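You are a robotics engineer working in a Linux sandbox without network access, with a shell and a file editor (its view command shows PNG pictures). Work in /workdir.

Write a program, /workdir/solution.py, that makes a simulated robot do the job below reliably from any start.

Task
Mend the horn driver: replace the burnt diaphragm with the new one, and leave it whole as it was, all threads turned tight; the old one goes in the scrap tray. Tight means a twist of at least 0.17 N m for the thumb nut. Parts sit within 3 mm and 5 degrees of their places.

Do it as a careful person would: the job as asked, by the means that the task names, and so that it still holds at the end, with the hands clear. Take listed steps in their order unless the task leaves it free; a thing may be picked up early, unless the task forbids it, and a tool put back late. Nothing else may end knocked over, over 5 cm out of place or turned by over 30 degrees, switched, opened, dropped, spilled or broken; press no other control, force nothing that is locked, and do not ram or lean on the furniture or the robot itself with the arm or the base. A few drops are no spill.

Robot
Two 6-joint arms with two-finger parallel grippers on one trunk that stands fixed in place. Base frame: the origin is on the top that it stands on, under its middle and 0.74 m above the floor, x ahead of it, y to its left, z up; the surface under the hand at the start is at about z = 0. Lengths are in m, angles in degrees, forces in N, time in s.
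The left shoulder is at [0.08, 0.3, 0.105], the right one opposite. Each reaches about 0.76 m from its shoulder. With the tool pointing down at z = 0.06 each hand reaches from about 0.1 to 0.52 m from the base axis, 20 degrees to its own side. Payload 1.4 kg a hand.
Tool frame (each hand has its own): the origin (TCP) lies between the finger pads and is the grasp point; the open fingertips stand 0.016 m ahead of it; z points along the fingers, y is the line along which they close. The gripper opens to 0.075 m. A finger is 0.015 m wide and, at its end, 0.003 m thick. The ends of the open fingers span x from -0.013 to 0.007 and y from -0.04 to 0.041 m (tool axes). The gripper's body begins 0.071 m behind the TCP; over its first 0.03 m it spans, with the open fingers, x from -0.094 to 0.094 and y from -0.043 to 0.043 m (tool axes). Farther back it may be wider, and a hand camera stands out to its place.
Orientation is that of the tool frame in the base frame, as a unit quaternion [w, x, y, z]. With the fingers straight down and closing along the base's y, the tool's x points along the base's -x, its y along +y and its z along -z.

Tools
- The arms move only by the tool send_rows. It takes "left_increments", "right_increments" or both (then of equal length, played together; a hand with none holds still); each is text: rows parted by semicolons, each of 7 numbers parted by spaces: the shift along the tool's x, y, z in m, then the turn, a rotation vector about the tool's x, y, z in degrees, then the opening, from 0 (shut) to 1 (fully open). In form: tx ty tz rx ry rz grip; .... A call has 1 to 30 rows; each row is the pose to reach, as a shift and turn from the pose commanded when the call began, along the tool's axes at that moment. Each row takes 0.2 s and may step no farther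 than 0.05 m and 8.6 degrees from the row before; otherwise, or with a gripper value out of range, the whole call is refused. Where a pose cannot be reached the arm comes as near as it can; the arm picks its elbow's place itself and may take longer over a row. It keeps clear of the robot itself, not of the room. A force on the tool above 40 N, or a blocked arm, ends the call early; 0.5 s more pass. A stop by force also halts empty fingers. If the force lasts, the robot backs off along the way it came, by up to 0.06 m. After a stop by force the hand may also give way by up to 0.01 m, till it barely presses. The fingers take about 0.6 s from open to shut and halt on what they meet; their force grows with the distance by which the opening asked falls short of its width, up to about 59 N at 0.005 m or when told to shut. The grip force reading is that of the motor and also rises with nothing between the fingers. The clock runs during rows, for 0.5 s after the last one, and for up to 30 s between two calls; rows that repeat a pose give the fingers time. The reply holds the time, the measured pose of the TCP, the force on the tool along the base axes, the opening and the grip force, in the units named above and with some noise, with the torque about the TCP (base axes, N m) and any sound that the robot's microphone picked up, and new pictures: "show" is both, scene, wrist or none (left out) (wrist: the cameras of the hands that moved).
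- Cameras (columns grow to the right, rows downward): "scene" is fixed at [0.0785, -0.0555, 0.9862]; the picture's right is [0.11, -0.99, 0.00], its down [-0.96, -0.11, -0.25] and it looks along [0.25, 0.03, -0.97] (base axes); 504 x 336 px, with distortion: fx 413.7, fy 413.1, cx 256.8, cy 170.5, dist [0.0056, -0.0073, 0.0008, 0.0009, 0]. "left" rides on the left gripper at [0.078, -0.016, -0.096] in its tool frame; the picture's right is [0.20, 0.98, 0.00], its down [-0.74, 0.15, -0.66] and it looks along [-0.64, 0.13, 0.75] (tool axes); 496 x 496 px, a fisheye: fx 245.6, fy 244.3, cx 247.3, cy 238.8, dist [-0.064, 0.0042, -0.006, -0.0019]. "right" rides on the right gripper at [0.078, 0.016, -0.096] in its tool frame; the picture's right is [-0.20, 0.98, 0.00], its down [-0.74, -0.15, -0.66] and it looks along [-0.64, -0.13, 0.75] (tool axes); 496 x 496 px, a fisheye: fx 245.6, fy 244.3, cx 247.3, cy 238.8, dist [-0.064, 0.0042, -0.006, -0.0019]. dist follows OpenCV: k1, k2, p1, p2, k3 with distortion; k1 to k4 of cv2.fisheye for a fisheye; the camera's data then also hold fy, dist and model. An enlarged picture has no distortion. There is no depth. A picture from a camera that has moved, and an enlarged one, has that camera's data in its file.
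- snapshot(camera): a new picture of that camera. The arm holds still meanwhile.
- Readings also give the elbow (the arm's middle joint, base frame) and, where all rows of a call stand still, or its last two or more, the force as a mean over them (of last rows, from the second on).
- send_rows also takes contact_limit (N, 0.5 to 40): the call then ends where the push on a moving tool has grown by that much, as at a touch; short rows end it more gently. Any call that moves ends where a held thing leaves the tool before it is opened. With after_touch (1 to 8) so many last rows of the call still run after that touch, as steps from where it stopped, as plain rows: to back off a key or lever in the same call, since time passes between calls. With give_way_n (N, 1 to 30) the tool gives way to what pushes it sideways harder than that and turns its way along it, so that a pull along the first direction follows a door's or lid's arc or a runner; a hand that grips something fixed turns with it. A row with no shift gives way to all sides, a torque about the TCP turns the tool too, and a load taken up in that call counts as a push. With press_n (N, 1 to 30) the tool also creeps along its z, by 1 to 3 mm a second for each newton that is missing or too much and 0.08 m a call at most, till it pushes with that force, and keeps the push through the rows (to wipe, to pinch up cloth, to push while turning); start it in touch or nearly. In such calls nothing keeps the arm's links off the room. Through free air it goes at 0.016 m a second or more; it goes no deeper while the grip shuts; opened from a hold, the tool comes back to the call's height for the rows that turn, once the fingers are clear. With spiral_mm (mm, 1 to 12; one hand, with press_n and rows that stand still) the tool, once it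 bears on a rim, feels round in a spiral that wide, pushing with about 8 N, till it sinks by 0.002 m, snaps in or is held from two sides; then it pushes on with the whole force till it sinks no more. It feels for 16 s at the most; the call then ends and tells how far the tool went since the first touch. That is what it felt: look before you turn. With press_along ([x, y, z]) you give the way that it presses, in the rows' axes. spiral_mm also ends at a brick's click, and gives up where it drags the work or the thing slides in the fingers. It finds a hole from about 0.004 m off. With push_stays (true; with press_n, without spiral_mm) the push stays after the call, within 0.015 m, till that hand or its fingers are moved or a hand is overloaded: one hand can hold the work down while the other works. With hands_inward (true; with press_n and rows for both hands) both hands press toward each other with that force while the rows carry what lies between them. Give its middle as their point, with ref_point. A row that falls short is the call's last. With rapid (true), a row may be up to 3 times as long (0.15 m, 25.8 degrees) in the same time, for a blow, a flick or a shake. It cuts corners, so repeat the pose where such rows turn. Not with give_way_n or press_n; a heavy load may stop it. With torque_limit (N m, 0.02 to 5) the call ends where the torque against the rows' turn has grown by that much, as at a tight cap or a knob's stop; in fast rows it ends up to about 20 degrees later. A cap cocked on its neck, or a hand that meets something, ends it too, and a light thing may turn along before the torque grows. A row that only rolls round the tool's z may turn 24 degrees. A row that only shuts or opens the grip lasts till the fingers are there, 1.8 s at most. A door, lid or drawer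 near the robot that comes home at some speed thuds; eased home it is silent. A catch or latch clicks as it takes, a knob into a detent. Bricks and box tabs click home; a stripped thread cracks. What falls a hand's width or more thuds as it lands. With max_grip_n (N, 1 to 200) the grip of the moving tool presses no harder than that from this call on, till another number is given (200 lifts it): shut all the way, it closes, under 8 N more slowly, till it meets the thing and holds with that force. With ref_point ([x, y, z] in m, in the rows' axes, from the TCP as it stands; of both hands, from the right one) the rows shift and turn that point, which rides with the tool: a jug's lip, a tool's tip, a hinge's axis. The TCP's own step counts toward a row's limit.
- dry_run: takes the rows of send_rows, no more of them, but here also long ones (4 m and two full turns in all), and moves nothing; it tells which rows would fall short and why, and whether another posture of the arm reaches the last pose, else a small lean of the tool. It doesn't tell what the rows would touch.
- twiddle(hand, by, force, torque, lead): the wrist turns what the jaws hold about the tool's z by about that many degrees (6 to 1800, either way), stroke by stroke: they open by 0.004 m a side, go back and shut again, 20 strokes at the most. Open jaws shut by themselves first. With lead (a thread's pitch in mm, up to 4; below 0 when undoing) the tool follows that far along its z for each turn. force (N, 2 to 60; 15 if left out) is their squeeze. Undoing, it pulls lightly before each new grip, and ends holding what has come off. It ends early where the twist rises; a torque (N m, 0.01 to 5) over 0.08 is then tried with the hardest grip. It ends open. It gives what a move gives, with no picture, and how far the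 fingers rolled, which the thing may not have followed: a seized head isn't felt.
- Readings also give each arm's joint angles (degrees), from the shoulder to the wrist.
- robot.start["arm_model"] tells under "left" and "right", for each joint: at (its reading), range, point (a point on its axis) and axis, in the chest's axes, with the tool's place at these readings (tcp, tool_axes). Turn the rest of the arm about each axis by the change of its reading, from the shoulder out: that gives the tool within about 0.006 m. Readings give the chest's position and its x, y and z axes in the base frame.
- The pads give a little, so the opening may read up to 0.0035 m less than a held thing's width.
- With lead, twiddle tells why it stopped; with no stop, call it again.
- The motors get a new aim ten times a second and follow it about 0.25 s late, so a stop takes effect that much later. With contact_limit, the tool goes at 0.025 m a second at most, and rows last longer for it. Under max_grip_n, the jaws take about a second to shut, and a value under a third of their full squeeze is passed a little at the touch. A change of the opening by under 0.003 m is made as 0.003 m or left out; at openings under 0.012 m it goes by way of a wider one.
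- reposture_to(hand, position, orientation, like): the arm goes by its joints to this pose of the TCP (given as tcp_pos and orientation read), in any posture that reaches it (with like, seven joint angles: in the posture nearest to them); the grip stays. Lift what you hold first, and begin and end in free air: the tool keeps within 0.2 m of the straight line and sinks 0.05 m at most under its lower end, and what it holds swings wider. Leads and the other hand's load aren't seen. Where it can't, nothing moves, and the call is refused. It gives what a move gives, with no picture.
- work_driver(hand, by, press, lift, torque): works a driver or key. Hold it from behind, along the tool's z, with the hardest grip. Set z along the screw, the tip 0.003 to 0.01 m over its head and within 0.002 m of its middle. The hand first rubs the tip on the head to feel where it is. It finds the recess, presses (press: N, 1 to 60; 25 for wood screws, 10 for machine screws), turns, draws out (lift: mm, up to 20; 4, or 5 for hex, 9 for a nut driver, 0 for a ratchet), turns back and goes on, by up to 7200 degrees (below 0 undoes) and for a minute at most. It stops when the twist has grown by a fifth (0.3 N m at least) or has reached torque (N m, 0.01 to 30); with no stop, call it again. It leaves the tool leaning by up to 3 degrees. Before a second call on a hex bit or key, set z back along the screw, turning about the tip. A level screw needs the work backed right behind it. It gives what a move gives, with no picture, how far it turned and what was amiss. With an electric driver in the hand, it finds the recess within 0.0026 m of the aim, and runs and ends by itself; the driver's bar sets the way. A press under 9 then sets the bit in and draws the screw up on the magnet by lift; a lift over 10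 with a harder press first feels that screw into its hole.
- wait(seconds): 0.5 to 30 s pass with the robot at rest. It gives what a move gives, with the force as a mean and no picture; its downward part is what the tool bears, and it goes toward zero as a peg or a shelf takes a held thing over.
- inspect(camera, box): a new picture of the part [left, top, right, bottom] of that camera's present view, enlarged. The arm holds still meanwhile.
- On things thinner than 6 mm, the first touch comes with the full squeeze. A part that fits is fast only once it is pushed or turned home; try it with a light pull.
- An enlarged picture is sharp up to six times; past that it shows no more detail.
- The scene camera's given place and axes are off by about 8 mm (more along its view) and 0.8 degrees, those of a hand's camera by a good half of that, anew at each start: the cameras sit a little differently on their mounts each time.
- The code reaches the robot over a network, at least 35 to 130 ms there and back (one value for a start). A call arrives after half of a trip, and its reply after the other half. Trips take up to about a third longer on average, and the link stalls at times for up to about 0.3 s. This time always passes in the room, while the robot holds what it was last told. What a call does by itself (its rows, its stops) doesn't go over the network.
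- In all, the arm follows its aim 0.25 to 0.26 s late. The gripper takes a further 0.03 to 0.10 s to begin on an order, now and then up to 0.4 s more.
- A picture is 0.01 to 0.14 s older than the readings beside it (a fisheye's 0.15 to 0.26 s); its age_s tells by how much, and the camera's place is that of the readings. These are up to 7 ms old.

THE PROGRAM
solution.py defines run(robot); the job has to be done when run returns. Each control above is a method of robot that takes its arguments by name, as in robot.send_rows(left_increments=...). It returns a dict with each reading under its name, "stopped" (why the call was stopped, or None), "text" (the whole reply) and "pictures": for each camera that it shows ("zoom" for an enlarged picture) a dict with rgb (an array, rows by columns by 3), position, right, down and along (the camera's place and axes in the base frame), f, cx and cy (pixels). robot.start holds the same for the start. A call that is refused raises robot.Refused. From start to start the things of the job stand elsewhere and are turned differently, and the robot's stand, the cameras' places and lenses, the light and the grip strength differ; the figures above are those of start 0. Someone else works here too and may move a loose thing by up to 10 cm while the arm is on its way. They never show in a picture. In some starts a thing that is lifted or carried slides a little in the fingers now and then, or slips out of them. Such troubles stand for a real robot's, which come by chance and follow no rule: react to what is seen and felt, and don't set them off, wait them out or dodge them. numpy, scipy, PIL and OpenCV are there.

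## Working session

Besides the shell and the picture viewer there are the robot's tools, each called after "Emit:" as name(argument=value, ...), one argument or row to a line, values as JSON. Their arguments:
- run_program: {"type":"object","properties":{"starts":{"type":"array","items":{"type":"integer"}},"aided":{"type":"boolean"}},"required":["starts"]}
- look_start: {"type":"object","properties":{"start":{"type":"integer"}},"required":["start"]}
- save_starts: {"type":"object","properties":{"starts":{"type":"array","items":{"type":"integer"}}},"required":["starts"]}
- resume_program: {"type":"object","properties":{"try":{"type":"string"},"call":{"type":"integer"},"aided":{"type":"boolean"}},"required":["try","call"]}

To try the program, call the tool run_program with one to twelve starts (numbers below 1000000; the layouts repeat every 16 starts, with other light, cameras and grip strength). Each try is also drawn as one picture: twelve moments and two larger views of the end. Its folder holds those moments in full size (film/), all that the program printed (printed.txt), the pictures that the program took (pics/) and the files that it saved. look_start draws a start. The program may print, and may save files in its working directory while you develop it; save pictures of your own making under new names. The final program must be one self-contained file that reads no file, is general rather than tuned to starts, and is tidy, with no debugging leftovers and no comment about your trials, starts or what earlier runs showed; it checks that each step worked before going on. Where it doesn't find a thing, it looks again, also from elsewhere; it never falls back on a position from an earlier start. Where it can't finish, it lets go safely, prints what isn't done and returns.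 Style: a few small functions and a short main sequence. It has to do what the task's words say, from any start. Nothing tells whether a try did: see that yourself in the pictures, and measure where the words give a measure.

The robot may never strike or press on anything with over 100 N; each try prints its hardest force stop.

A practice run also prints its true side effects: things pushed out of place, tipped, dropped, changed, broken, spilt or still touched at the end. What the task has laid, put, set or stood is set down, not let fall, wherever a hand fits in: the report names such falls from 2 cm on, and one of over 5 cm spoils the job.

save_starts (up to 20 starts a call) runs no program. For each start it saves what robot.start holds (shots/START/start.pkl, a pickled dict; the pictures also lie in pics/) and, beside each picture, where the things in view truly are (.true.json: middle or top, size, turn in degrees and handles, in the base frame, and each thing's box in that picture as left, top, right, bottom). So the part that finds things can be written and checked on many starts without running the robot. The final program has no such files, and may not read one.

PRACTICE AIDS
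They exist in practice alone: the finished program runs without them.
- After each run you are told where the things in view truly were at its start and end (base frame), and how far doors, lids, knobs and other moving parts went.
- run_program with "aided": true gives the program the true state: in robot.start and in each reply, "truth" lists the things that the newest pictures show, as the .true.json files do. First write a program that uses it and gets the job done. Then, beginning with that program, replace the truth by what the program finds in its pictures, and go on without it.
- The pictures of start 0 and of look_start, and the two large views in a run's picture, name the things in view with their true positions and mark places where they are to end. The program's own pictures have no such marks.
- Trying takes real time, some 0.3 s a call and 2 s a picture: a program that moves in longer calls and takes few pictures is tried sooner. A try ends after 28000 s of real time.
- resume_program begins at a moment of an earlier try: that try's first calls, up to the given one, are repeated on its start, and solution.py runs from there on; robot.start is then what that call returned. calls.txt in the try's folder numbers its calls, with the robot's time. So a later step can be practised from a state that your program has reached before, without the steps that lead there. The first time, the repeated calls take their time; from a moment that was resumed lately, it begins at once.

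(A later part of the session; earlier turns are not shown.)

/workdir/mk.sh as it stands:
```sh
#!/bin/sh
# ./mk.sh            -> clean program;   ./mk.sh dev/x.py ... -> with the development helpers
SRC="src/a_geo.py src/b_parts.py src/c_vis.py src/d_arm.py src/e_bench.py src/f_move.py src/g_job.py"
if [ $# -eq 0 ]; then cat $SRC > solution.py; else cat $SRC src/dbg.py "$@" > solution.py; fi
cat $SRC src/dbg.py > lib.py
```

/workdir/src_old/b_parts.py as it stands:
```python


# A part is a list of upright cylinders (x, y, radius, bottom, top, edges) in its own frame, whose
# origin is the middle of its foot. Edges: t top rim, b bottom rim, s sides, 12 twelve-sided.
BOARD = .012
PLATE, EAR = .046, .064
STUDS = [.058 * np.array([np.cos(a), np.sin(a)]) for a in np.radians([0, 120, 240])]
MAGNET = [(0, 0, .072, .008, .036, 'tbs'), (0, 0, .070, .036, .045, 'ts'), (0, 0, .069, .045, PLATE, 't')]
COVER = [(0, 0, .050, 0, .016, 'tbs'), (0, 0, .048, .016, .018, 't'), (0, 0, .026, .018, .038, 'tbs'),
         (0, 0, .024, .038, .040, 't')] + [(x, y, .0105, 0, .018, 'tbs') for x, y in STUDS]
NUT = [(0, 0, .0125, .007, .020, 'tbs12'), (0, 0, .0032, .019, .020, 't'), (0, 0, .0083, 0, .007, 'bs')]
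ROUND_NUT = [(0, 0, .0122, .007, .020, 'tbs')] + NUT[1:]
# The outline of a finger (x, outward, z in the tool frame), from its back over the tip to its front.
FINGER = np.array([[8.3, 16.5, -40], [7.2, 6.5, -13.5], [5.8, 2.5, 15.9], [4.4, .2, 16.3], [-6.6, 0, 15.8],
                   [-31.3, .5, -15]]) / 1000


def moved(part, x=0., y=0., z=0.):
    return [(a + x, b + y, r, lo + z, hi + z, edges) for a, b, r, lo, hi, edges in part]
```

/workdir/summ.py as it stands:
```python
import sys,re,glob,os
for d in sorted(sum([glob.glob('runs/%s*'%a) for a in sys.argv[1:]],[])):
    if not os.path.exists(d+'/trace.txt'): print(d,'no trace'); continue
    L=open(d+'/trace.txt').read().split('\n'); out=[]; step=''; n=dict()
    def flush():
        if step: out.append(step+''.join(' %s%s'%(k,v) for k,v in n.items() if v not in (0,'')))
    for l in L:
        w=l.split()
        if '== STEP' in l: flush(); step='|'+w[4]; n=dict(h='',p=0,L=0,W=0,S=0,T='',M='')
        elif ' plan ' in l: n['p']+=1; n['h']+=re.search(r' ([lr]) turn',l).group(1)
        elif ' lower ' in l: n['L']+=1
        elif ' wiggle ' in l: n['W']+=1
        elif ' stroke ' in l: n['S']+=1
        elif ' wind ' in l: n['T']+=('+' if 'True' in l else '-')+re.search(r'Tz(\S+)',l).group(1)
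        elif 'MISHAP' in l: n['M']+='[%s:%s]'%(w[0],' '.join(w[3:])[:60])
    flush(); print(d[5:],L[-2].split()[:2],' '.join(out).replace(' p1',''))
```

```bash
cd /workdir; cut -c1-190 runs/047_start17/trace.txt | sed -n '14,40p'
```

```text
 195  321   stroke 90 3.8 [-0.8 0.7 7.1] r [249.5 -30.9 105.1] F[0.4 2.1 2.5] Tz-0.02 w23.8 
 197  327   stroke 90 4.3 [-2.5 2.2 7.6] r [247.9 -29.7 105.5] F[1.5 1.9 0.9] Tz-0.04 w23.8 
 199  333   stroke 90 4.8 [-0.7 0.6 7.9] r [249.5 -31.1 105.9] F[0.6 3.9 2.9] Tz-0.03 w23.6 
 201  344   stroke 90 4.8 [-1.6 1.3 7.3] r [248.8 -30.4 105.3] F[0.2 2.4 2.1] Tz-0.03 w23.2 
 204  347   pull False 105.3: 105.6/-6 105.9/-8 105.6/1
 206  357   stroke 90 5.3 [-1.4 1.1 8.2] r [249.0 -30.6 106.2] F[0.6 1.4 3.8] Tz-0.07 w22.4 
 208  359   pull False 106.2: 106.3/-8 106.0/1
 210  369   stroke 90 5.4 [-1.5 1.4 8.1] r [248.9 -30.3 106.1] F[1.3 1.  2.4] Tz-0.02 w22.4 
 211  370   pull True 106.1: 110.0/-1
 214  372   fit thumb nut 3 in the hand f3 0.80 d[2.2 -1.6 -1.3] [250.2 -32.7 101.9] t0.9 y46.6
 214  372   held [2.7 0.2 23.3] [-1.82 -0.94] r [248.5 -31.3 125.2] F[ 0.2  0.4 -1.3] Tz0.00 w22.4 
 219  378  set_down [182.0 -96.0 12.0] t0.0 y-38.0
 222  381   fit thumb nut 3 in the hand f4 0.78 d[-0.2 -0.3 0.2] [181.4 -97.5 42.7] t0.5 y-38.1
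 222  381   held [2.9 0.1 23.1] [-2.14 -0.84] r [182.3 -95.5 65.9] F[-0.4  0.5  0. ] Tz0.01 w22.4 
 227  387   lower -0.9 from [-1.2 -0.7 7.4] to [0.7 -0.6 -0.9] r [183.6 -94.7 34.3] F[-0.5  1.1  9.7] Tz-0.01 w22.4 
 229  388   grip 36 r [183.2 -95.7 35.1] F[-0.2 -1.  -1.5] Tz0.00 w36.2 
 229  388   note thumb nut 3 on the bench [182.7 -96.6 11.1] t0.0 y-38.1
 232  391   fit thumb nut 3 on the bench f5 0.86 d[-0.4 -1.6 0.4] [182.3 -98.2 11.5] t0.5 y-38.2
 232  391   note thumb nut 3 on the bench [182.3 -98.2 11.5] t0.0 y-38.2
 232  391 == CP 4 call 232
 232  391  MISHAP stop
```

```bash
cd /workdir; ./mk.sh dev/trace.py; grep -n "wrench.rise + " solution.py
```

```text
1183:            wrench.stroke(wrench.high, wrench.rise + .008, True, torque_limit=.15)
```

Emit:
run_program(
  starts=[17,23,27,28,29,30,31,32],
)

```text
start 17: the program ran to its end; ended at 1147 s after 751 calls; force stops 0; side effects: none; picture: runs/048_start17/film.png
truly, at the start (base frame, m): horn driver magnet middle [0.297, -0.009, 0.05], turned -125.0 degrees; new diaphragm middle [0.122, 0.143, 0.023], turned -55.0 degrees; back cover middle [0.304, -0.014, 0.078], turned -125.0 degrees; thumb nut middle [0.344, -0.042, 0.086], turned -125.0 degrees; thumb nut middle [0.302, 0.049, 0.086], turned -125.0 degrees; thumb nut middle [0.244, -0.033, 0.086], turned -125.0 degrees; scrap top [0.33, -0.245, 0.016], turned -90.0 degrees; orange band t-shirt middle [0.394, 0.395, 0.04], its own corners (two of the hem, then the upper outer ends) [[0.396, 0.325, 0.001], [0.362, 0.404, 0.002], [0.491, 0.406, 0.001], [0.324, 0.337, 0.001]], the middle of its top edge [0.451, 0.468, 0.009], 16% lying open; scrap tray middle [0.33, -0.245, 0.025], turned -90.0 degrees; yellow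 patch lead middle [0.391, -0.395, 0.003]; yellow patch plug middle [0.257, -0.381, 0.007], turned -101.0 degrees; green patch lead middle [0.391, -0.46, 0.003]; yellow patch plug middle [0.257, -0.409, 0.007], turned -167.0 degrees; green patch plug middle [0.257, -0.446, 0.007], turned -127.0 degrees; green patch plug middle [0.257, -0.474, 0.007], turned -100.0 degrees; horn driver leaflet middle [0.612, -0.06, 0.133], turned -74.0 degrees
truly, at the end (base frame, m): horn driver magnet middle [0.296, -0.009, 0.05], turned -125.0 degrees; new diaphragm middle [0.296, -0.01, 0.069], turned -41.0 degrees; back cover middle [0.303, -0.015, 0.078], turned -125.0 degrees; thumb nut middle [0.343, -0.043, 0.086], turned 94.0 degrees; thumb nut middle [0.301, 0.048, 0.086], turned 140.0 degrees; thumb nut middle [0.243, -0.034, 0.086], turned -30.0 degrees; burnt diaphragm middle [0.328, -0.246, 0.027], turned -164.0 degrees; scrap top [0.33, -0.245, 0.016], turned -90.0 degrees; scrap tray middle [0.33, -0.245, 0.025], turned -90.0 degrees; yellow patch plug middle [0.257, -0.381, 0.007], turned -101.0 degrees; yellow patch plug middle [0.257, -0.409, 0.007], turned -167.0 degrees; orange band t-shirt middle [0.394, 0.395, 0.04], its own corners (two of the hem, then the upper outer ends) [[0.396, 0.325, 0.001], [0.362, 0.404, 0.002], [0.491, 0.406, 0.001], [0.324, 0.337, 0.001]], the middle of its top edge [0.451, 0.468, 0.009], 16% lying open; green patch plug middle [0.257, -0.446, 0.007], turned -127.0 degrees; yellow patch lead middle [0.391, -0.395, 0.003]; green patch plug middle [0.257, -0.474, 0.007], turned -100.0 degrees; green patch lead middle [0.391, -0.46, 0.003]
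The driver is mended.

start 23: the program ran to its end; ended at 1477 s after 958 calls; force stops 0; side effects: none; picture: runs/048_start23/film.png
truly, at the start (base frame, m): horn driver magnet middle [0.345, -0.029, 0.05], turned -91.0 degrees; new diaphragm middle [0.165, 0.049, 0.021], turned -110.0 degrees; back cover middle [0.354, -0.029, 0.078], turned -91.0 degrees; thumb nut middle [0.403, -0.03, 0.086], turned -91.0 degrees; thumb nut middle [0.317, 0.022, 0.086], turned -91.0 degrees; thumb nut middle [0.315, -0.079, 0.086], turned -91.0 degrees; scrap top [0.38, -0.245, 0.016], turned -90.0 degrees; scrap tray middle [0.38, -0.245, 0.025], turned -90.0 degrees; orange band t-shirt middle [0.444, 0.395, 0.04], its own corners (two of the hem, then the upper outer ends) [[0.446, 0.325, 0.001], [0.412, 0.404, 0.002], [0.541, 0.406, 0.001], [0.374, 0.337, 0.001]], the middle of its top edge [0.501, 0.468, 0.009], 16% lying open; yellow patch lead middle [0.441, -0.395, 0.003]; yellow patch plug middle [0.307, -0.381, 0.007], turned -101.0 degrees; yellow patch plug middle [0.307, -0.409, 0.007], turned -167.0 degrees; green patch plug middle [0.307, -0.446, 0.007], turned -127.0 degrees; green patch lead middle [0.441, -0.46, 0.003]; green patch plug middle [0.307, -0.474, 0.007], turned -100.0 degrees; driver board middle [0.32, -0.01, 0.006], turned -90.0 degrees
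truly, at the end (base frame, m): horn driver magnet middle [0.344, -0.03, 0.05], turned -91.0 degrees; back cover middle [0.352, -0.03, 0.078], turned -91.0 degrees; thumb nut middle [0.402, -0.031, 0.086], turned 22.0 degrees; thumb nut middle [0.316, 0.021, 0.086], turned -32.0 degrees; thumb nut middle [0.314, -0.08, 0.086], turned 175.0 degrees; burnt diaphragm middle [0.384, -0.25, 0.027], turned -149.0 degrees; scrap top [0.38, -0.246, 0.016], turned -90.0 degrees; yellow patch plug middle [0.307, -0.381, 0.007], turned -101.0 degrees; yellow patch plug middle [0.307, -0.409, 0.007], turned -167.0 degrees; scrap tray middle [0.38, -0.246, 0.025], turned -90.0 degrees; green patch plug middle [0.307, -0.446, 0.007], turned -127.0 degrees; green patch plug middle [0.307, -0.474, 0.007], turned -100.0 degrees; orange band t-shirt middle [0.444, 0.395, 0.04], its own corners (two of the hem, then the upper outer ends) [[0.446, 0.325, 0.001], [0.412, 0.404, 0.002], [0.541, 0.406, 0.001], [0.374, 0.337, 0.001]], the middle of its top edge [0.501, 0.468, 0.009], 16% lying open; yellow patch lead middle [0.441, -0.395, 0.003]; blue patch lead middle [0.1, -0.465, 0.003]; red patch lead middle [0.1, 0.445, 0.003]
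the right hand was stopped: stopped in row 6 (right hand): the held thing left the tool; the commanded pose is now the measured one; trying again
the right hand was stopped: stopped in row 5 (right hand): the held thing left the tool; the commanded pose is now the measured one; trying again
the thumb nut 1 is not down on its seat; trying again
The driver is mended.

start 27: the program ran to its end; ended at 1151 s after 734 calls; force stops 0; side effects: none; picture: runs/048_start27/film.png
truly, at the start (base frame, m): horn driver magnet middle [0.339, -0.067, 0.05], turned -97.0 degrees; new diaphragm middle [0.236, 0.085, 0.023], turned 119.0 degrees; back cover middle [0.349, -0.069, 0.078], turned -97.0 degrees; thumb nut middle [0.397, -0.075, 0.086], turned -97.0 degrees; thumb nut middle [0.317, -0.014, 0.086], turned -97.0 degrees; thumb nut middle [0.304, -0.114, 0.086], turned -97.0 degrees; scrap top [0.38, -0.245, 0.016], turned -90.0 degrees; scrap tray middle [0.38, -0.245, 0.025], turned -90.0 degrees; orange band t-shirt middle [0.444, 0.395, 0.04], its own corners (two of the hem, then the upper outer ends) [[0.446, 0.325, 0.001], [0.412, 0.404, 0.002], [0.541, 0.406, 0.001], [0.374, 0.337, 0.001]], the middle of its top edge [0.501, 0.468, 0.009], 16% lying open; yellow patch lead middle [0.441, -0.395, 0.003]; yellow patch plug middle [0.307, -0.381, 0.007], turned -101.0 degrees; yellow patch plug middle [0.307, -0.409, 0.007], turned -167.0 degrees; green patch plug middle [0.307, -0.446, 0.007], turned -127.0 degrees; green patch lead middle [0.441, -0.46, 0.003]; green patch plug middle [0.307, -0.474, 0.007], turned -100.0 degrees; driver board middle [0.32, -0.01, 0.006], turned -90.0 degrees
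truly, at the end (base frame, m): horn driver magnet middle [0.338, -0.068, 0.05], turned -98.0 degrees; new diaphragm middle [0.338, -0.069, 0.069], turned 92.0 degrees; back cover middle [0.347, -0.07, 0.078], turned -98.0 degrees; thumb nut middle [0.396, -0.076, 0.086], turned 174.0 degrees; thumb nut middle [0.316, -0.014, 0.086], turned -40.0 degrees; thumb nut middle [0.303, -0.114, 0.086], turned -29.0 degrees; burnt diaphragm middle [0.385, -0.249, 0.027], turned -129.0 degrees; scrap top [0.379, -0.246, 0.016], turned -90.0 degrees; yellow patch plug middle [0.307, -0.381, 0.007], turned -101.0 degrees; scrap tray middle [0.379, -0.246, 0.025], turned -90.0 degrees; yellow patch plug middle [0.307, -0.409, 0.007], turned -167.0 degrees; green patch plug middle [0.307, -0.446, 0.007], turned -127.0 degrees; orange band t-shirt middle [0.444, 0.395, 0.04], its own corners (two of the hem, then the upper outer ends) [[0.446, 0.325, 0.001], [0.412, 0.404, 0.002], [0.541, 0.406, 0.001], [0.374, 0.337, 0.001]], the middle of its top edge [0.501, 0.468, 0.009], 16% lying open; green patch plug middle [0.307, -0.474, 0.007], turned -100.0 degrees; yellow patch lead middle [0.441, -0.395, 0.003]; green patch lead middle [0.441, -0.46, 0.003]
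The driver is mended.

start 28: the program ran to its end; ended at 1180 s after 719 calls; force stops 0; side effects: none; picture: runs/048_start28/film.png
truly, at the start (base frame, m): horn driver magnet middle [0.353, -0.028, 0.05], turned -129.0 degrees; new diaphragm middle [0.16, -0.046, 0.02], turned -123.0 degrees; back cover middle [0.36, -0.033, 0.078], turned -129.0 degrees; thumb nut middle [0.398, -0.064, 0.086], turned -129.0 degrees; thumb nut middle [0.362, 0.03, 0.086], turned -129.0 degrees; thumb nut middle [0.299, -0.048, 0.086], turned -129.0 degrees; scrap top [0.38, -0.245, 0.016], turned -90.0 degrees; scrap tray middle [0.38, -0.245, 0.025], turned -90.0 degrees; orange band t-shirt middle [0.444, 0.395, 0.04], its own corners (two of the hem, then the upper outer ends) [[0.446, 0.325, 0.001], [0.412, 0.404, 0.002], [0.541, 0.406, 0.001], [0.374, 0.337, 0.001]], the middle of its top edge [0.501, 0.468, 0.009], 16% lying open; yellow patch lead middle [0.441, -0.395, 0.003]; yellow patch plug middle [0.307, -0.381, 0.007], turned -101.0 degrees; yellow patch plug middle [0.307, -0.409, 0.007], turned -167.0 degrees; green patch plug middle [0.307, -0.446, 0.007], turned -127.0 degrees; green patch lead middle [0.441, -0.46, 0.003]; green patch plug middle [0.307, -0.474, 0.007], turned -100.0 degrees; horn driver leaflet middle [0.62, -0.087, 0.133], turned -93.0 degrees
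truly, at the end (base frame, m): horn driver magnet middle [0.353, -0.028, 0.05], turned -129.0 degrees; new diaphragm middle [0.353, -0.029, 0.069], turned -124.0 degrees; back cover middle [0.359, -0.034, 0.078], turned -129.0 degrees; thumb nut middle [0.398, -0.065, 0.086], turned 158.0 degrees; thumb nut middle [0.362, 0.029, 0.086], turned -57.0 degrees; thumb nut middle [0.299, -0.049, 0.086], turned 140.0 degrees; burnt diaphragm middle [0.381, -0.251, 0.027], turned -162.0 degrees; scrap top [0.38, -0.245, 0.016], turned -90.0 degrees; yellow patch plug middle [0.307, -0.381, 0.007], turned -101.0 degrees; scrap tray middle [0.38, -0.245, 0.025], turned -90.0 degrees; yellow patch plug middle [0.307, -0.409, 0.007], turned -167.0 degrees; green patch plug middle [0.307, -0.446, 0.007], turned -127.0 degrees; green patch plug middle [0.307, -0.474, 0.007], turned -100.0 degrees; orange band t-shirt middle [0.444, 0.395, 0.04], its own corners (two of the hem, then the upper outer ends) [[0.446, 0.325, 0.001], [0.412, 0.404, 0.002], [0.541, 0.406, 0.001], [0.374, 0.337, 0.001]], the middle of its top edge [0.501, 0.468, 0.009], 16% lying open; yellow patch lead middle [0.441, -0.395, 0.003]; green patch lead middle [0.441, -0.46, 0.003]
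The driver is mended.

start 29: the program ran to its end; ended at 1433 s after 753 calls; force stops 0; side effects: none; picture: runs/048_start29/film.png
truly, at the start (base frame, m): horn driver magnet middle [0.33, -0.04, 0.05], turned -117.0 degrees; new diaphragm middle [0.183, 0.109, 0.023], turned 34.0 degrees; back cover middle [0.338, -0.044, 0.078], turned -117.0 degrees; thumb nut middle [0.382, -0.066, 0.086], turned -117.0 degrees; thumb nut middle [0.326, 0.018, 0.086], turned -117.0 degrees; thumb nut middle [0.281, -0.072, 0.086], turned -117.0 degrees; scrap top [0.388, -0.263, 0.016], turned -89.0 degrees; scrap tray middle [0.388, -0.263, 0.025], turned -89.0 degrees; orange band t-shirt middle [0.444, 0.395, 0.04], its own corners (two of the hem, then the upper outer ends) [[0.446, 0.325, 0.001], [0.412, 0.404, 0.002], [0.541, 0.406, 0.001], [0.374, 0.337, 0.001]], the middle of its top edge [0.501, 0.467, 0.009], 16% lying open; yellow patch lead middle [0.441, -0.395, 0.003]; yellow patch plug middle [0.307, -0.381, 0.007], turned -101.0 degrees; yellow patch plug middle [0.307, -0.409, 0.007], turned -167.0 degrees; green patch plug middle [0.307, -0.446, 0.007], turned -127.0 degrees; green patch lead middle [0.441, -0.46, 0.003]; green patch plug middle [0.307, -0.474, 0.007], turned -100.0 degrees; driver board middle [0.323, -0.029, 0.006], turned -89.0 degrees
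truly, at the end (base frame, m): horn driver magnet middle [0.329, -0.039, 0.05], turned -117.0 degrees; back cover middle [0.337, -0.043, 0.078], turned -116.0 degrees; thumb nut middle [0.381, -0.066, 0.086], turned 76.0 degrees; thumb nut middle [0.326, 0.018, 0.086], turned -40.0 degrees; thumb nut middle [0.281, -0.071, 0.086], turned -35.0 degrees; burnt diaphragm middle [0.391, -0.267, 0.027], turned -155.0 degrees; scrap top [0.388, -0.263, 0.016], turned -89.0 degrees; yellow patch plug middle [0.307, -0.381, 0.007], turned -101.0 degrees; scrap tray middle [0.388, -0.263, 0.025], turned -89.0 degrees; yellow patch plug middle [0.307, -0.409, 0.007], turned -167.0 degrees; green patch plug middle [0.307, -0.446, 0.007], turned -127.0 degrees; orange band t-shirt middle [0.444, 0.395, 0.04], its own corners (two of the hem, then the upper outer ends) [[0.446, 0.325, 0.001], [0.412, 0.404, 0.002], [0.541, 0.406, 0.001], [0.374, 0.337, 0.001]], the middle of its top edge [0.501, 0.467, 0.009], 16% lying open; green patch plug middle [0.307, -0.474, 0.007], turned -100.0 degrees; yellow patch lead middle [0.441, -0.395, 0.003]; red patch lead middle [0.1, 0.445, 0.003]; green patch lead middle [0.441, -0.46, 0.003]
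the right hand was stopped: stopped in row 4 (right hand): the held thing left the tool; the commanded pose is now the measured one; trying again
The driver is mended.

start 30: the program ran to its end; ended at 1208 s after 814 calls; force stops 0; side effects: none; picture: runs/048_start30/film.png
truly, at the start (base frame, m): horn driver magnet middle [0.313, -0.043, 0.05], turned -92.0 degrees; new diaphragm middle [0.174, -0.067, 0.023], turned 76.0 degrees; back cover middle [0.323, -0.044, 0.078], turned -92.0 degrees; thumb nut middle [0.371, -0.045, 0.086], turned -92.0 degrees; thumb nut middle [0.286, 0.008, 0.086], turned -92.0 degrees; thumb nut middle [0.283, -0.092, 0.086], turned -92.0 degrees; scrap top [0.333, -0.272, 0.016], turned -90.0 degrees; scrap tray middle [0.333, -0.272, 0.025], turned -90.0 degrees; orange band t-shirt middle [0.394, 0.395, 0.04], its own corners (two of the hem, then the upper outer ends) [[0.396, 0.325, 0.001], [0.362, 0.404, 0.002], [0.491, 0.406, 0.001], [0.324, 0.337, 0.001]], the middle of its top edge [0.451, 0.468, 0.009], 16% lying open; yellow patch lead middle [0.391, -0.395, 0.003]; yellow patch plug middle [0.257, -0.381, 0.007], turned -101.0 degrees; green patch lead middle [0.391, -0.46, 0.003]; yellow patch plug middle [0.257, -0.409, 0.007], turned -167.0 degrees; green patch plug middle [0.257, -0.446, 0.007], turned -127.0 degrees; green patch plug middle [0.257, -0.474, 0.007], turned -100.0 degrees; horn driver leaflet middle [0.558, 0.054, 0.133], turned -87.0 degrees
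truly, at the end (base frame, m): horn driver magnet middle [0.313, -0.044, 0.05], turned -92.0 degrees; new diaphragm middle [0.313, -0.044, 0.069], turned 56.0 degrees; back cover middle [0.323, -0.045, 0.078], turned -92.0 degrees; thumb nut middle [0.371, -0.046, 0.086], turned -139.0 degrees; thumb nut middle [0.286, 0.007, 0.086], turned 177.0 degrees; thumb nut middle [0.282, -0.093, 0.086], turned -41.0 degrees; burnt diaphragm middle [0.335, -0.278, 0.027], turned -132.0 degrees; scrap top [0.333, -0.272, 0.016], turned -90.0 degrees; scrap tray middle [0.333, -0.272, 0.025], turned -90.0 degrees; yellow patch plug middle [0.257, -0.381, 0.007], turned -101.0 degrees; orange band t-shirt middle [0.394, 0.395, 0.04], its own corners (two of the hem, then the upper outer ends) [[0.396, 0.325, 0.001], [0.362, 0.404, 0.002], [0.491, 0.406, 0.001], [0.324, 0.337, 0.001]], the middle of its top edge [0.451, 0.468, 0.009], 16% lying open; yellow patch plug middle [0.257, -0.409, 0.007], turned -167.0 degrees; yellow patch lead middle [0.391, -0.395, 0.003]; green patch plug middle [0.257, -0.446, 0.007], turned -127.0 degrees; green patch plug middle [0.257, -0.474, 0.007], turned -100.0 degrees; green patch lead middle [0.391, -0.46, 0.003]
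The driver is mended.

start 31: the program ran to its end; ended at 1192 s after 733 calls; force stops 0; side effects: none; picture: runs/048_start31/film.png
truly, at the start (base frame, m): horn driver magnet middle [0.332, 0.006, 0.05], turned -81.0 degrees; new diaphragm middle [0.131, 0.111, 0.023], turned -90.0 degrees; back cover middle [0.341, 0.008, 0.078], turned -81.0 degrees; thumb nut middle [0.389, 0.015, 0.086], turned -81.0 degrees; thumb nut middle [0.295, 0.051, 0.086], turned -81.0 degrees; thumb nut middle [0.311, -0.048, 0.086], turned -81.0 degrees; scrap top [0.334, -0.246, 0.016], turned -90.0 degrees; orange band t-shirt middle [0.394, 0.395, 0.04], its own corners (two of the hem, then the upper outer ends) [[0.396, 0.325, 0.001], [0.362, 0.404, 0.002], [0.491, 0.406, 0.001], [0.324, 0.337, 0.001]], the middle of its top edge [0.451, 0.468, 0.009], 16% lying open; scrap tray middle [0.334, -0.246, 0.025], turned -90.0 degrees; yellow patch lead middle [0.391, -0.395, 0.003]; yellow patch plug middle [0.257, -0.381, 0.007], turned -101.0 degrees; green patch lead middle [0.391, -0.46, 0.003]; yellow patch plug middle [0.257, -0.409, 0.007], turned -167.0 degrees; green patch plug middle [0.257, -0.446, 0.007], turned -127.0 degrees; green patch plug middle [0.257, -0.474, 0.007], turned -100.0 degrees; horn driver leaflet middle [0.589, -0.026, 0.133], turned -80.0 degrees
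truly, at the end (base frame, m): horn driver magnet middle [0.33, 0.006, 0.05], turned -81.0 degrees; new diaphragm middle [0.33, 0.006, 0.069], turned -66.0 degrees; back cover middle [0.339, 0.007, 0.078], turned -81.0 degrees; thumb nut middle [0.388, 0.015, 0.086], turned -126.0 degrees; thumb nut middle [0.294, 0.051, 0.086], turned 180.0 degrees; thumb nut middle [0.31, -0.048, 0.086], turned 180.0 degrees; burnt diaphragm middle [0.331, -0.247, 0.027], turned -117.0 degrees; scrap top [0.334, -0.247, 0.016], turned -90.0 degrees; scrap tray middle [0.334, -0.247, 0.025], turned -90.0 degrees; yellow patch plug middle [0.257, -0.381, 0.007], turned -101.0 degrees; yellow patch plug middle [0.257, -0.409, 0.007], turned -167.0 degrees; orange band t-shirt middle [0.394, 0.395, 0.04], its own corners (two of the hem, then the upper outer ends) [[0.396, 0.325, 0.001], [0.362, 0.404, 0.002], [0.491, 0.406, 0.001], [0.324, 0.337, 0.001]], the middle of its top edge [0.451, 0.468, 0.009], 16% lying open; green patch plug middle [0.257, -0.446, 0.007], turned -127.0 degrees; yellow patch lead middle [0.391, -0.395, 0.003]; green patch plug middle [0.257, -0.474, 0.007], turned -100.0 degrees; green patch lead middle [0.391, -0.46, 0.003]
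The driver is mended.

start 32: the program ran to its end; ended at 1383 s after 865 calls; force stops 0; side effects: none; picture: runs/048_start32/film.png
truly, at the start (base frame, m): horn driver magnet middle [0.3, 0.004, 0.05], turned -85.0 degrees; new diaphragm middle [0.147, 0.128, 0.023], turned 25.0 degrees; back cover middle [0.309, 0.005, 0.078], turned -85.0 degrees; thumb nut middle [0.267, 0.052, 0.086], turned -85.0 degrees; thumb nut middle [0.276, -0.048, 0.086], turned -85.0 degrees; scrap top [0.33, -0.245, 0.016], turned -90.0 degrees; orange band t-shirt middle [0.394, 0.395, 0.039], its own corners (two of the hem, then the upper outer ends) [[0.396, 0.325, 0.001], [0.362, 0.404, 0.002], [0.491, 0.406, 0.001], [0.324, 0.337, 0.001]], the middle of its top edge [0.452, 0.468, 0.009], 17% lying open; scrap tray middle [0.33, -0.245, 0.025], turned -90.0 degrees; yellow patch lead middle [0.391, -0.395, 0.003]; yellow patch plug middle [0.257, -0.381, 0.007], turned -101.0 degrees; green patch lead middle [0.391, -0.46, 0.003]; yellow patch plug middle [0.257, -0.409, 0.007], turned -167.0 degrees; green patch plug middle [0.257, -0.446, 0.007], turned -127.0 degrees; green patch plug middle [0.257, -0.474, 0.007], turned -100.0 degrees; horn driver leaflet middle [0.599, -0.14, 0.133], turned -101.0 degrees; driver board middle [0.27, -0.01, 0.006], turned -90.0 degrees
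truly, at the end (base frame, m): horn driver magnet middle [0.301, 0.005, 0.05], turned -85.0 degrees; new diaphragm middle [0.301, 0.005, 0.069], turned 32.0 degrees; back cover middle [0.311, 0.006, 0.078], turned -85.0 degrees; thumb nut middle [0.359, 0.01, 0.086], turned 29.0 degrees; thumb nut middle [0.268, 0.053, 0.086], turned -133.0 degrees; thumb nut middle [0.276, -0.047, 0.086], turned -11.0 degrees; burnt diaphragm middle [0.33, -0.25, 0.027], turned -126.0 degrees; scrap top [0.33, -0.245, 0.016], turned -90.0 degrees; scrap tray middle [0.33, -0.245, 0.025], turned -90.0 degrees; orange band t-shirt middle [0.394, 0.395, 0.039], its own corners (two of the hem, then the upper outer ends) [[0.396, 0.325, 0.001], [0.362, 0.404, 0.002], [0.491, 0.406, 0.001], [0.324, 0.337, 0.001]], the middle of its top edge [0.451, 0.468, 0.009], 17% lying open; yellow patch plug middle [0.257, -0.381, 0.007], turned -101.0 degrees; yellow patch plug middle [0.257, -0.409, 0.007], turned -167.0 degrees; yellow patch lead middle [0.391, -0.395, 0.003]; green patch plug middle [0.257, -0.446, 0.007], turned -127.0 degrees; green patch plug middle [0.257, -0.474, 0.007], turned -100.0 degrees; green patch lead middle [0.391, -0.46, 0.003]
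the left hand was stopped: stopped in row 7 (left hand): the held thing left the tool; the commanded pose is now the measured one; trying again
the left hand was stopped: stopped in row 3 (left hand): the held thing left the tool; the commanded pose is now the measured one; trying again
The driver is mended.
```

```bash
cd /workdir; python3 summ.py 048; for s in 23 29 32; do echo "--- $s"; grep -B5 -A1 " STOP " runs/048_start$s/trace.txt | cut -c1-150; done
```

```text
048_start17 ['749', '1144'] |1 |2 hr L1 S12 |3 hl L1 S12 |4 hr L1 S13 |5 hr L1 |6 hr L1 |7 hl L1 |8 hr L1 |9 hr L1 S13 T+0.55 |10 hl L1 S13 T+0.45 |11 hr L1 S13 T+0.47 |12
048_start23 ['956', '1474'] |1 |2 hr S12 M[96:the right hand was stopped: stopped in row 6 (right hand): t] |3 hl L1 S13 |4 hr L1 S12 |5 hr L1 |6 hr L1 |7 hr L1 |8 hr L2 W1 |9 hrrlllr p6 L6 W3 S23 T+0.43+0.42 M[581:the right hand was stopped: stopped in row 5 (right hand): t][719:the thumb nut 1 is not down on its seat] |10 hl L1 S13 T-0.40+0.48 |11 hr L1 S13 T+0.50 |12
048_start27 ['732', '1148'] |1 |2 hr L1 S12 |3 hr L1 S13 |4 hr L1 S13 |5 hr L1 |6 hr L1 |7 hr L1 |8 hr L1 |9 hr L2 W3 S13 T-0.25+0.42 |10 hr L1 S13 T+0.48 |11 hr L1 S12 T+0.44 |12
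048_start28 ['717', '1177'] |1 |2 hr L1 S12 |3 hl L1 S13 |4 hr L1 S12 |5 hr L1 |6 hr L1 |7 hr L1 |8 hr L1 |9 hr L2 W3 S13 T+0.47 |10 hl L2 W1 S12 T+0.44 |11 hr L1 S13 T+0.43 |12
048_start29 ['751', '1430'] |1 |2 hr L1 S13 |3 hl L1 S13 |4 hr L1 S13 |5 hr L1 |6 hr L1 |7 hr L1 |8 hr L1 |9 hrlrr p4 L4 W7 S13 T+0.43 M[444:the right hand was stopped: stopped in row 4 (right hand): t] |10 hl L1 S13 T+0.45 |11 hr L2 W4 S13 T+0.41 |12
048_start30 ['812', '1206'] |1 M[7:the driver is not in view] |2 hr L1 S12 |3 hl L1 S12 |4 hr L1 S13 |5 hr L1 |6 hr L1 |7 hr L1 |8 hr L1 |9 hr L2 W3 S13 T+0.52 |10 hl L1 S13 T+0.42 |11 hr L1 S13 T+0.45 |12
048_start31 ['731', '1189'] |1 |2 hl L1 S14 |3 hl L1 S12 |4 hr L1 S12 |5 hl L1 |6 hr L1 |7 hl L1 |8 hl L1 |9 hl L2 W4 S13 T+0.40 |10 hl L1 S13 T+0.50 |11 hr L2 W1 S13 T+0.50 |12
048_start32 ['863', '1381'] |1 |2 hr L1 S17 |3 hl L1 S12 |4 hr L1 S13 |5 hl L1 |6 hr L1 |7 hll p2 L1 M[381:the left hand was stopped: stopped in row 7 (left hand): the] |8 hl L1 |9 hll p2 L4 W1 S16 T+0.46 M[619:the left hand was stopped: stopped in row 3 (left hand): the] |10 hl L2 W4 S13 T+0.46 |11 hr L1 S13 T+0.51 |12
--- 23
  88  163   stroke 90 13.6 [-4.4 -1.0 13.2] r [416.0 -21.0 111.1] F[ 0.1 -0.1 -1.2] Tz0.01 w22.4 
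  89  164   pull True 111.1: 119.4/-2
  92  167   fit thumb nut 1 in the hand f13 0.81 d[1.6 -1.7 0.5] [430.0 -8.4 118.4] t5.4 y74.6
  92  167   held [3.9 -0.3 21.1] [-7.8   1.07] r [428.1 -9.0 139.7] F[-2.3 -0.9 -0.8] Tz0.00 w22.4 
  95  172  set_down [238.0 -72.0 12.0] t0.0 y-0.4
  96  174   STOP r [238.8 -70.7 69.0] F[-0.8 -0.8  0.2] Tz-0.03 w17.4 stopped in row 6 (right hand): the held thing left the tool; the commanded pose 
  96  174  MISHAP the right hand was stopped: stopped in row 6 (right hand): the held thing left the tool; the commanded pose is now the measured one
--
 572  703   grip 18 r [233.0 -100.5 33.6] F[ 0.1 -0.2  1.5] Tz-0.03 w22.6 
 573  704   pull True 33.6: 37.4/-0
 576  706   fit thumb nut 1 in the hand f63 0.93 d[-0.1 0.6 -0.1] [225.0 -84.5 41.6] t89.3 y5.0
 576  706   held [-9.9 -0.0 19.2] [45.06 -0.1 ] r [229.1 -103.6 50.8] F[-0.1 -1.2 -1.5] Tz-0.02 w22.6 
 580  713  set_down [230.0 -88.0 14.2] t15.9 y-71.4
 581  714   STOP r [230.2 -83.6 81.2] F[-1.1 -0.3  0.2] Tz0.04 w17.7 stopped in row 5 (right hand): the held thing left the tool; the commanded pose i
 581  714  MISHAP the right hand was stopped: stopped in row 5 (right hand): the held thing left the tool; the commanded pose is now the measured one
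--
 701  873   stroke -45 3.7 [-1.6 0.1 5.5] l [417.1 -13.8 101.5] F[ 1.2 -0.6  3.2] Tz0.01 w22.6 
 703  880   stroke -45 3.4 [-0.9 -1.3 4.9] l [417.8 -15.2 100.9] F[-4.5  2.3 -0.4] Tz0.01 w22.6 
 705  886   stroke -45 3.1 [-0.5 -0.8 5.6] l [418.1 -14.8 101.5] F[-2.8  3.4 -0.4] Tz0.03 w22.6 
 707  892   stroke -45 2.9 [-0.6 -0.1 6.1] l [418.1 -14.0 102.0] F[-2.6  2.6  0.3] Tz0.05 w22.6 
 709  898   stroke -45 2.6 [-0.3 -1.2 5.7] l [418.3 -15.0 101.7] F[-1.6  1.4  2.6] Tz0.06 w22.6 
 711  903   STOP l [414.9 -16.2 93.6] F[-0.2 -0.6  0. ] Tz0.00 w22.4 stopped in row 9 (left hand): the torque grew by the amount asked; the commanded 
 711  903   stroke -45 2.4 [0.1 1.0 -2.4] l [414.9 -16.2 93.6] F[-0.2 -0.6  0. ] Tz0.00 w22.4 stopped in row 9 (left hand): the torque grew by the amo
--
 784 1058   stroke -90 0.7 [-0.1 -1.6 5.6] r [417.7 -18.9 103.9] F[4.4 2.8 2.8] Tz0.02 w23.4 
 786 1069   stroke -90 0.2 [0.4 -2.6 3.0] r [418.2 -19.8 101.4] F[ 0.   0.  -0.5] Tz0.06 w22.6 
 788 1078   stroke -90 -0.3 [0.9 -2.7 3.6] r [418.6 -19.9 102.0] F[2.2 2.6 0.4] Tz0.07 w22.4 
 790 1089   stroke -90 -0.8 [0.2 -2.4 1.7] r [418.0 -19.4 100.0] F[2.  2.5 0. ] Tz0.04 w22.4 
 792 1098   stroke -90 -1.3 [-0.5 -1.6 1.5] r [417.3 -18.7 99.9] F[3.  4.2 2.1] Tz0.05 w22.6 
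 794 1108   STOP r [418.1 -19.4 100.4] F[-1.2  0.   0.7] Tz-0.09 w22.4 stopped in row 28 (right hand): the torque grew by the amount asked; the comman
 794 1108   stroke -90 -1.8 [0.9 -1.9 2.1] r [418.1 -19.4 100.4] F[-1.2  0.   0.7] Tz-0.09 w22.4 stopped in row 28 (right hand): the torque grew by th
--
 852 1220   stroke -90 0.7 [0.2 -0.1 3.9] l [334.1 33.9 100.9] F[ 2.3 -0.7  0.5] Tz0.06 w22.6 
 854 1229   stroke -90 0.2 [-1.1 -1.2 2.9] l [332.9 32.8 99.9] F[1.5 0.1 0.3] Tz0.06 w22.6 
 856 1238   stroke -90 -0.3 [-1.5 -1.8 1.5] l [332.6 32.2 98.5] F[ 0.9 -1.7  0.4] Tz0.07 w22.4 
 858 1248   stroke -90 -0.8 [-1.0 -1.3 1.6] l [333.1 32.7 98.6] F[ 0.9 -0.9 -0.3] Tz0.02 w22.6 
 860 1258   stroke -90 -1.3 [-1.1 -1.4 1.1] l [332.9 32.6 98.1] F[ 2.5 -1.4  1.3] Tz0.06 w22.6 
 862 1268   STOP l [333.1 32.3 97.8] F[ 0.2 -0.2  0.3] Tz-0.02 w22.6 stopped in row 29 (left hand): the torque grew by the amount asked; the commanded
 862 1268   stroke -90 -1.8 [-1.0 -1.8 0.8] l [333.1 32.3 97.8] F[ 0.2 -0.2  0.3] Tz-0.02 w22.6 stopped in row 29 (left hand): the torque grew by the 
 866 1271   drag 0.06   wind False -86 -> -98 l [333.0 32.5 97.8] F[ 0.8 -1.3  0.9] Tz0.40 w22.6 
 868 1276   STOP l [332.5 32.5 95.3] F[0.5 0.4 0.5] Tz-0.04 w22.6 stopped in row 4 (left hand): the torque grew by the amount asked; the commanded pos
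 868 1276   stroke -90 -2.0 [1.4 2.7 -1.8] l [332.5 32.5 95.3] F[0.5 0.4 0.5] Tz-0.04 w22.6 stopped in row 4 (left hand): the torque grew by the amoun
--
 922 1405   stroke -90 0.2 [-0.4 0.1 0.9] r [330.8 -68.0 99.3] F[0.3 1.9 0.8] Tz0.04 w22.6 
 924 1416   stroke -90 -0.3 [0.8 -1.5 0.6] r [331.9 -69.3 99.0] F[1.5 1.1 0.6] Tz0.06 w22.4 
 926 1428   stroke -90 -0.8 [0.1 -0.6 0.0] r [331.3 -68.4 98.4] F[0.7 0.9 0.3] Tz0.01 w22.4 
 928 1439   stroke -90 -1.3 [0.5 -1.2 -0.2] r [331.6 -69.0 98.2] F[1.9 2.5 1.9] Tz0.02 w22.4 
 930 1450   stroke -90 -1.8 [0.5 -1.1 -1.7] r [331.8 -69.1 96.7] F[2.5 2.8 1. ] Tz0.07 w22.6 
 932 1455   STOP r [333.2 -69.0 100.4] F[0.4 1.7 0.7] Tz-0.08 w22.6 stopped in row 4 (right hand): the torque grew by the amount asked; the commanded 
 932 1455   stroke -90 -2.0 [0.8 0.4 2.0] r [333.2 -69.0 100.4] F[0.4 1.7 0.7] Tz-0.08 w22.6 stopped in row 4 (right hand): the torque grew by the amo
--- 29
 434  688   grip 42 r [220.9 -102.6 132.3] F[ 0.9  0.5 -0.1] Tz0.05 w42.4 
 437  691   fit thumb nut 1 on the bench f53 0.76 d[0.2 -0.5 -1.0] [220.8 -103.0 11.0] t0.7 y-42.9
 437  691   note thumb nut 1 on the bench [220.8 -103.0 11.0] t0.0 y-42.9
 442  697   grip 18 r [220.6 -103.3 34.7] F[ 0.7 -0.2  0.4] Tz0.01 w22.3 
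 443  698   pull True 34.7: 40.9/-2
 444  699   STOP r [219.7 -101.9 59.2] F[-0.3  0.1 -1.3] Tz-0.01 w18.1 stopped in row 4 (right hand): the held thing left the tool; the commanded pose
 444  699  MISHAP the right hand was stopped: stopped in row 4 (right hand): the held thing left the tool; the commanded pose is now the measured one
--
 564  945   stroke -90 0.2 [-1.2 -0.9 1.7] r [381.7 -65.9 99.7] F[3.1 1.1 1.8] Tz0.04 w22.2 
 566  957   stroke -90 -0.3 [-0.5 -1.6 2.1] r [382.3 -66.5 100.1] F[2.8 1.1 1.8] Tz0.04 w22.1 
 568  970   stroke -90 -0.8 [-0.2 -2.0 1.3] r [382.6 -67.1 99.3] F[ 1.1  0.2 -0.1] Tz0.00 w22.1 
 570  982   stroke -90 -1.3 [-0.8 -2.3 0.9] r [382.0 -67.2 98.9] F[-0.2  0.1  0.2] Tz0.04 w22.1 
 572  996   stroke -90 -1.8 [-0.5 -1.7 -0.0] r [382.3 -66.7 98.0] F[ 1.2  0.8 -0.2] Tz0.06 w22.2 
 574 1001   STOP r [381.6 -65.5 97.8] F[1.2 0.5 1.5] Tz0.00 w22.2 stopped in row 5 (right hand): the torque grew by the amount asked; the commanded po
 574 1001   stroke -90 -2.0 [-2.8 2.4 -0.2] r [381.6 -65.5 97.8] F[1.2 0.5 1.5] Tz0.00 w22.2 stopped in row 5 (right hand): the torque grew by the amo
--
 639 1151   stroke -90 0.2 [-1.1 -2.7 1.8] l [329.5 16.7 97.4] F[ 1.1 -1.8  1.3] Tz0.05 w22.2 
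 641 1164   stroke -90 -0.3 [-1.0 -1.8 1.6] l [329.5 17.5 97.2] F[ 1.5 -1.6  0.4] Tz0.04 w22.3 
 643 1176   stroke -90 -0.8 [-1.1 -2.2 1.8] l [329.4 17.2 97.4] F[ 2.  -2.8  2.2] Tz0.05 w22.2 
 645 1188   stroke -90 -1.3 [-0.7 -2.0 0.9] l [329.8 17.4 96.5] F[ 1.1 -1.   2. ] Tz0.02 w22.3 
 647 1199   stroke -90 -1.8 [-0.6 -1.7 0.7] l [329.9 17.7 96.2] F[ 2.6 -3.6  2.2] Tz0.11 w22.2 
 649 1205   STOP l [329.4 20.5 95.6] F[ 0.8 -0.2  0.6] Tz-0.04 w22.5 stopped in row 3 (left hand): the torque grew by the amount asked; the commanded 
 649 1205   stroke -90 -2.0 [0.3 2.8 0.1] l [329.4 20.5 95.6] F[ 0.8 -0.2  0.6] Tz-0.04 w22.5 stopped in row 3 (left hand): the torque grew by the amo
--
 722 1359   stroke -90 0.2 [0.3 -0.0 2.4] r [283.7 -70.8 99.5] F[1.  2.3 2.2] Tz0.09 w22.3 
 724 1372   stroke -90 -0.3 [-1.2 1.2 2.3] r [282.2 -69.7 99.5] F[0.1 0.9 1.2] Tz0.04 w22.3 
 726 1383   stroke -90 -0.8 [0.8 -0.4 1.3] r [284.0 -71.3 98.4] F[ 2.3 -0.3  2. ] Tz0.03 w22.1 
 728 1394   stroke -90 -1.3 [-0.8 0.7 1.5] r [282.7 -70.2 98.7] F[1.4 1.8 1.2] Tz0.06 w22.3 
 730 1407   stroke -90 -1.8 [0.8 -0.5 0.3] r [284.0 -71.3 97.5] F[1.7 0.8 1.4] Tz0.06 w22.1 
 732 1412   STOP r [283.2 -70.7 98.5] F[-0.2  0.4  0.5] Tz-0.05 w22.3 stopped in row 4 (right hand): the torque grew by the amount asked; the commande
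 732 1412   stroke -90 -2.0 [-0.0 -0.1 1.4] r [283.2 -70.7 98.5] F[-0.2  0.4  0.5] Tz-0.05 w22.3 stopped in row 4 (right hand): the torque grew by the
--- 32
 373  581   note new diaphragm on the bench [135.3 118.5 14.0] t0.0 y0.0
 376  585   grip 52 l [134.6 118.1 31.0] F[ 1.2 -0.9  2.7] Tz0.01 w57.2 
 377  586   pull True 31.0: 34.1/-2
 380  588   fit new diaphragm in the hand f40 0.88 d[-0.4 0.9 2.3] [135.0 117.4 26.8] t0.7 y0.8
 380  588   held [1.1 0.0 16.8] [-0.01 -0.29] l [135.3 116.4 43.5] F[-0.5 -0.2 -0.7] Tz0.00 w57.2 
 381  590   STOP l [135.0 117.2 120.0] F[0.8 1.  0. ] Tz0.04 w52.8 stopped in row 7 (left hand): the held thing left the tool; the commanded pose is n
 381  590  MISHAP the left hand was stopped: stopped in row 7 (left hand): the held thing left the tool; the commanded pose is now the measured one
--
 610  733   lower 9.4 from [-2.4 1.4 13.2] to [-0.4 -0.4 9.4] l [345.7 -6.7 107.1] F[-1.1  2.2 -0.7] Tz-0.02 w22.2 
 611  736   wiggle 2.0 [-0.7 -0.3 1.2]
 613  738   lower 7.3 from [-0.7 -0.3 8.1] to [-0.4 -0.4 7.3] l [345.8 -6.8 105.0] F[ 1.9 -1.4 -0.8] Tz-0.02 w22.2 
 615  752   stroke -90 3.7 [1.9 1.7 11.3] l [345.5 -4.3 109.0] F[ 2.3 -2.6  1.5] Tz0.06 w22.7 
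 617  767   stroke -90 3.2 [-1.8 -3.1 7.0] l [341.8 -8.7 104.7] F[ 0.2 -2.3  1.6] Tz0.03 w22.2 
 619  772   STOP l [356.7 5.3 102.7] F[-0.2 -0.2  0.4] Tz0.00 w16.3 stopped in row 3 (left hand): the held thing left the tool; the commanded pose is 
 619  772  MISHAP the left hand was stopped: stopped in row 3 (left hand): the held thing left the tool; the commanded pose is now the measured one
--
 690  926   stroke -90 0.7 [-2.3 -1.2 3.6] l [344.3 -4.3 99.1] F[-1.  -0.7  0.4] Tz0.05 w22.7 
 692  938   stroke -90 0.2 [-2.5 -1.3 3.4] l [344.1 -4.5 98.9] F[ 1.5 -4.6  2.1] Tz0.05 w22.7 
 694  949   stroke -90 -0.3 [-2.2 -0.9 3.8] l [344.3 -4.1 99.3] F[-0.5 -0.6  2.8] Tz0.02 w22.7 
 696  960   stroke -90 -0.8 [-1.8 -1.0 2.3] l [344.8 -4.3 97.8] F[ 1.1 -2.1  1.2] Tz0.03 w22.7 
 698  972   stroke -90 -1.3 [-2.7 -2.0 3.1] l [343.9 -5.1 98.6] F[ 1.8 -4.4  3.2] Tz0.02 w22.7 
 700  983   STOP l [344.5 -4.8 97.8] F[ 0.6  0.7 -0.9] Tz-0.06 w22.7 stopped in row 27 (left hand): the torque grew by the amount asked; the commanded
 700  983   stroke -90 -1.8 [-1.4 -2.0 2.2] l [344.5 -4.8 97.8] F[ 0.6  0.7 -0.9] Tz-0.06 w22.7 stopped in row 27 (left hand): the torque grew by the 
--
 761 1126   stroke -90 0.2 [-3.3 -2.9 3.5] l [251.6 37.4 101.1] F[-0.2 -2.7  3.5] Tz-0.01 w22.2 
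 763 1136   stroke -90 -0.3 [-2.5 -1.8 3.1] l [252.4 38.5 100.6] F[-0.7 -0.8  0.9] Tz0.06 w22.2 
 765 1146   stroke -90 -0.8 [-2.8 -2.2 2.4] l [252.1 38.1 99.9] F[-0.4 -2.7  0.8] Tz0.02 w22.2 
 767 1158   stroke -90 -1.3 [-2.8 -1.8 2.0] l [252.1 38.4 99.6] F[-2.7 -1.8  1.1] Tz0.06 w22.2 
 769 1168   stroke -90 -1.8 [-3.0 -2.4 1.5] l [251.8 37.8 99.0] F[-0.1 -0.5  1.5] Tz0.16 w22.2 
 771 1172   STOP l [255.8 44.0 97.9] F[-0.1 -1.   1.1] Tz-0.07 w22.2 stopped in row 4 (left hand): the torque grew by the amount asked; the commanded 
 771 1172   stroke -90 -2.0 [-0.0 3.5 0.4] l [255.8 44.0 97.9] F[-0.1 -1.   1.1] Tz-0.07 w22.2 stopped in row 4 (left hand): the torque grew by the am
--
 832 1309   stroke -90 0.2 [0.2 -0.3 -0.1] r [261.2 -60.4 96.1] F[ 1.4 -0.3  0.8] Tz0.03 w22.4 
 834 1321   stroke -90 -0.3 [0.0 -0.1 -0.3] r [261.1 -60.3 96.0] F[0.7 1.2 0.9] Tz0.00 w22.7 
 836 1334   stroke -90 -0.8 [0.2 -0.0 -0.4] r [261.1 -60.2 95.8] F[ 0.5 -0.9  0.3] Tz0.04 w22.4 
 838 1345   stroke -90 -1.3 [-0.1 -0.2 -2.0] r [260.9 -60.4 94.3] F[1.5 0.9 0.4] Tz0.06 w22.7 
 840 1358   stroke -90 -1.8 [0.1 -0.4 -2.9] r [261.2 -60.6 93.4] F[1.7 1.1 1.1] Tz0.07 w22.4 
 842 1363   STOP r [259.4 -57.6 95.1] F[0.6 1.5 1.1] Tz-0.06 w22.4 stopped in row 7 (right hand): the torque grew by the amount asked; the commanded p
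 842 1363   stroke -90 -2.0 [-1.4 2.2 -1.1] r [259.4 -57.6 95.1] F[0.6 1.5 1.1] Tz-0.06 w22.4 stopped in row 7 (right hand): the torque grew by the am
```

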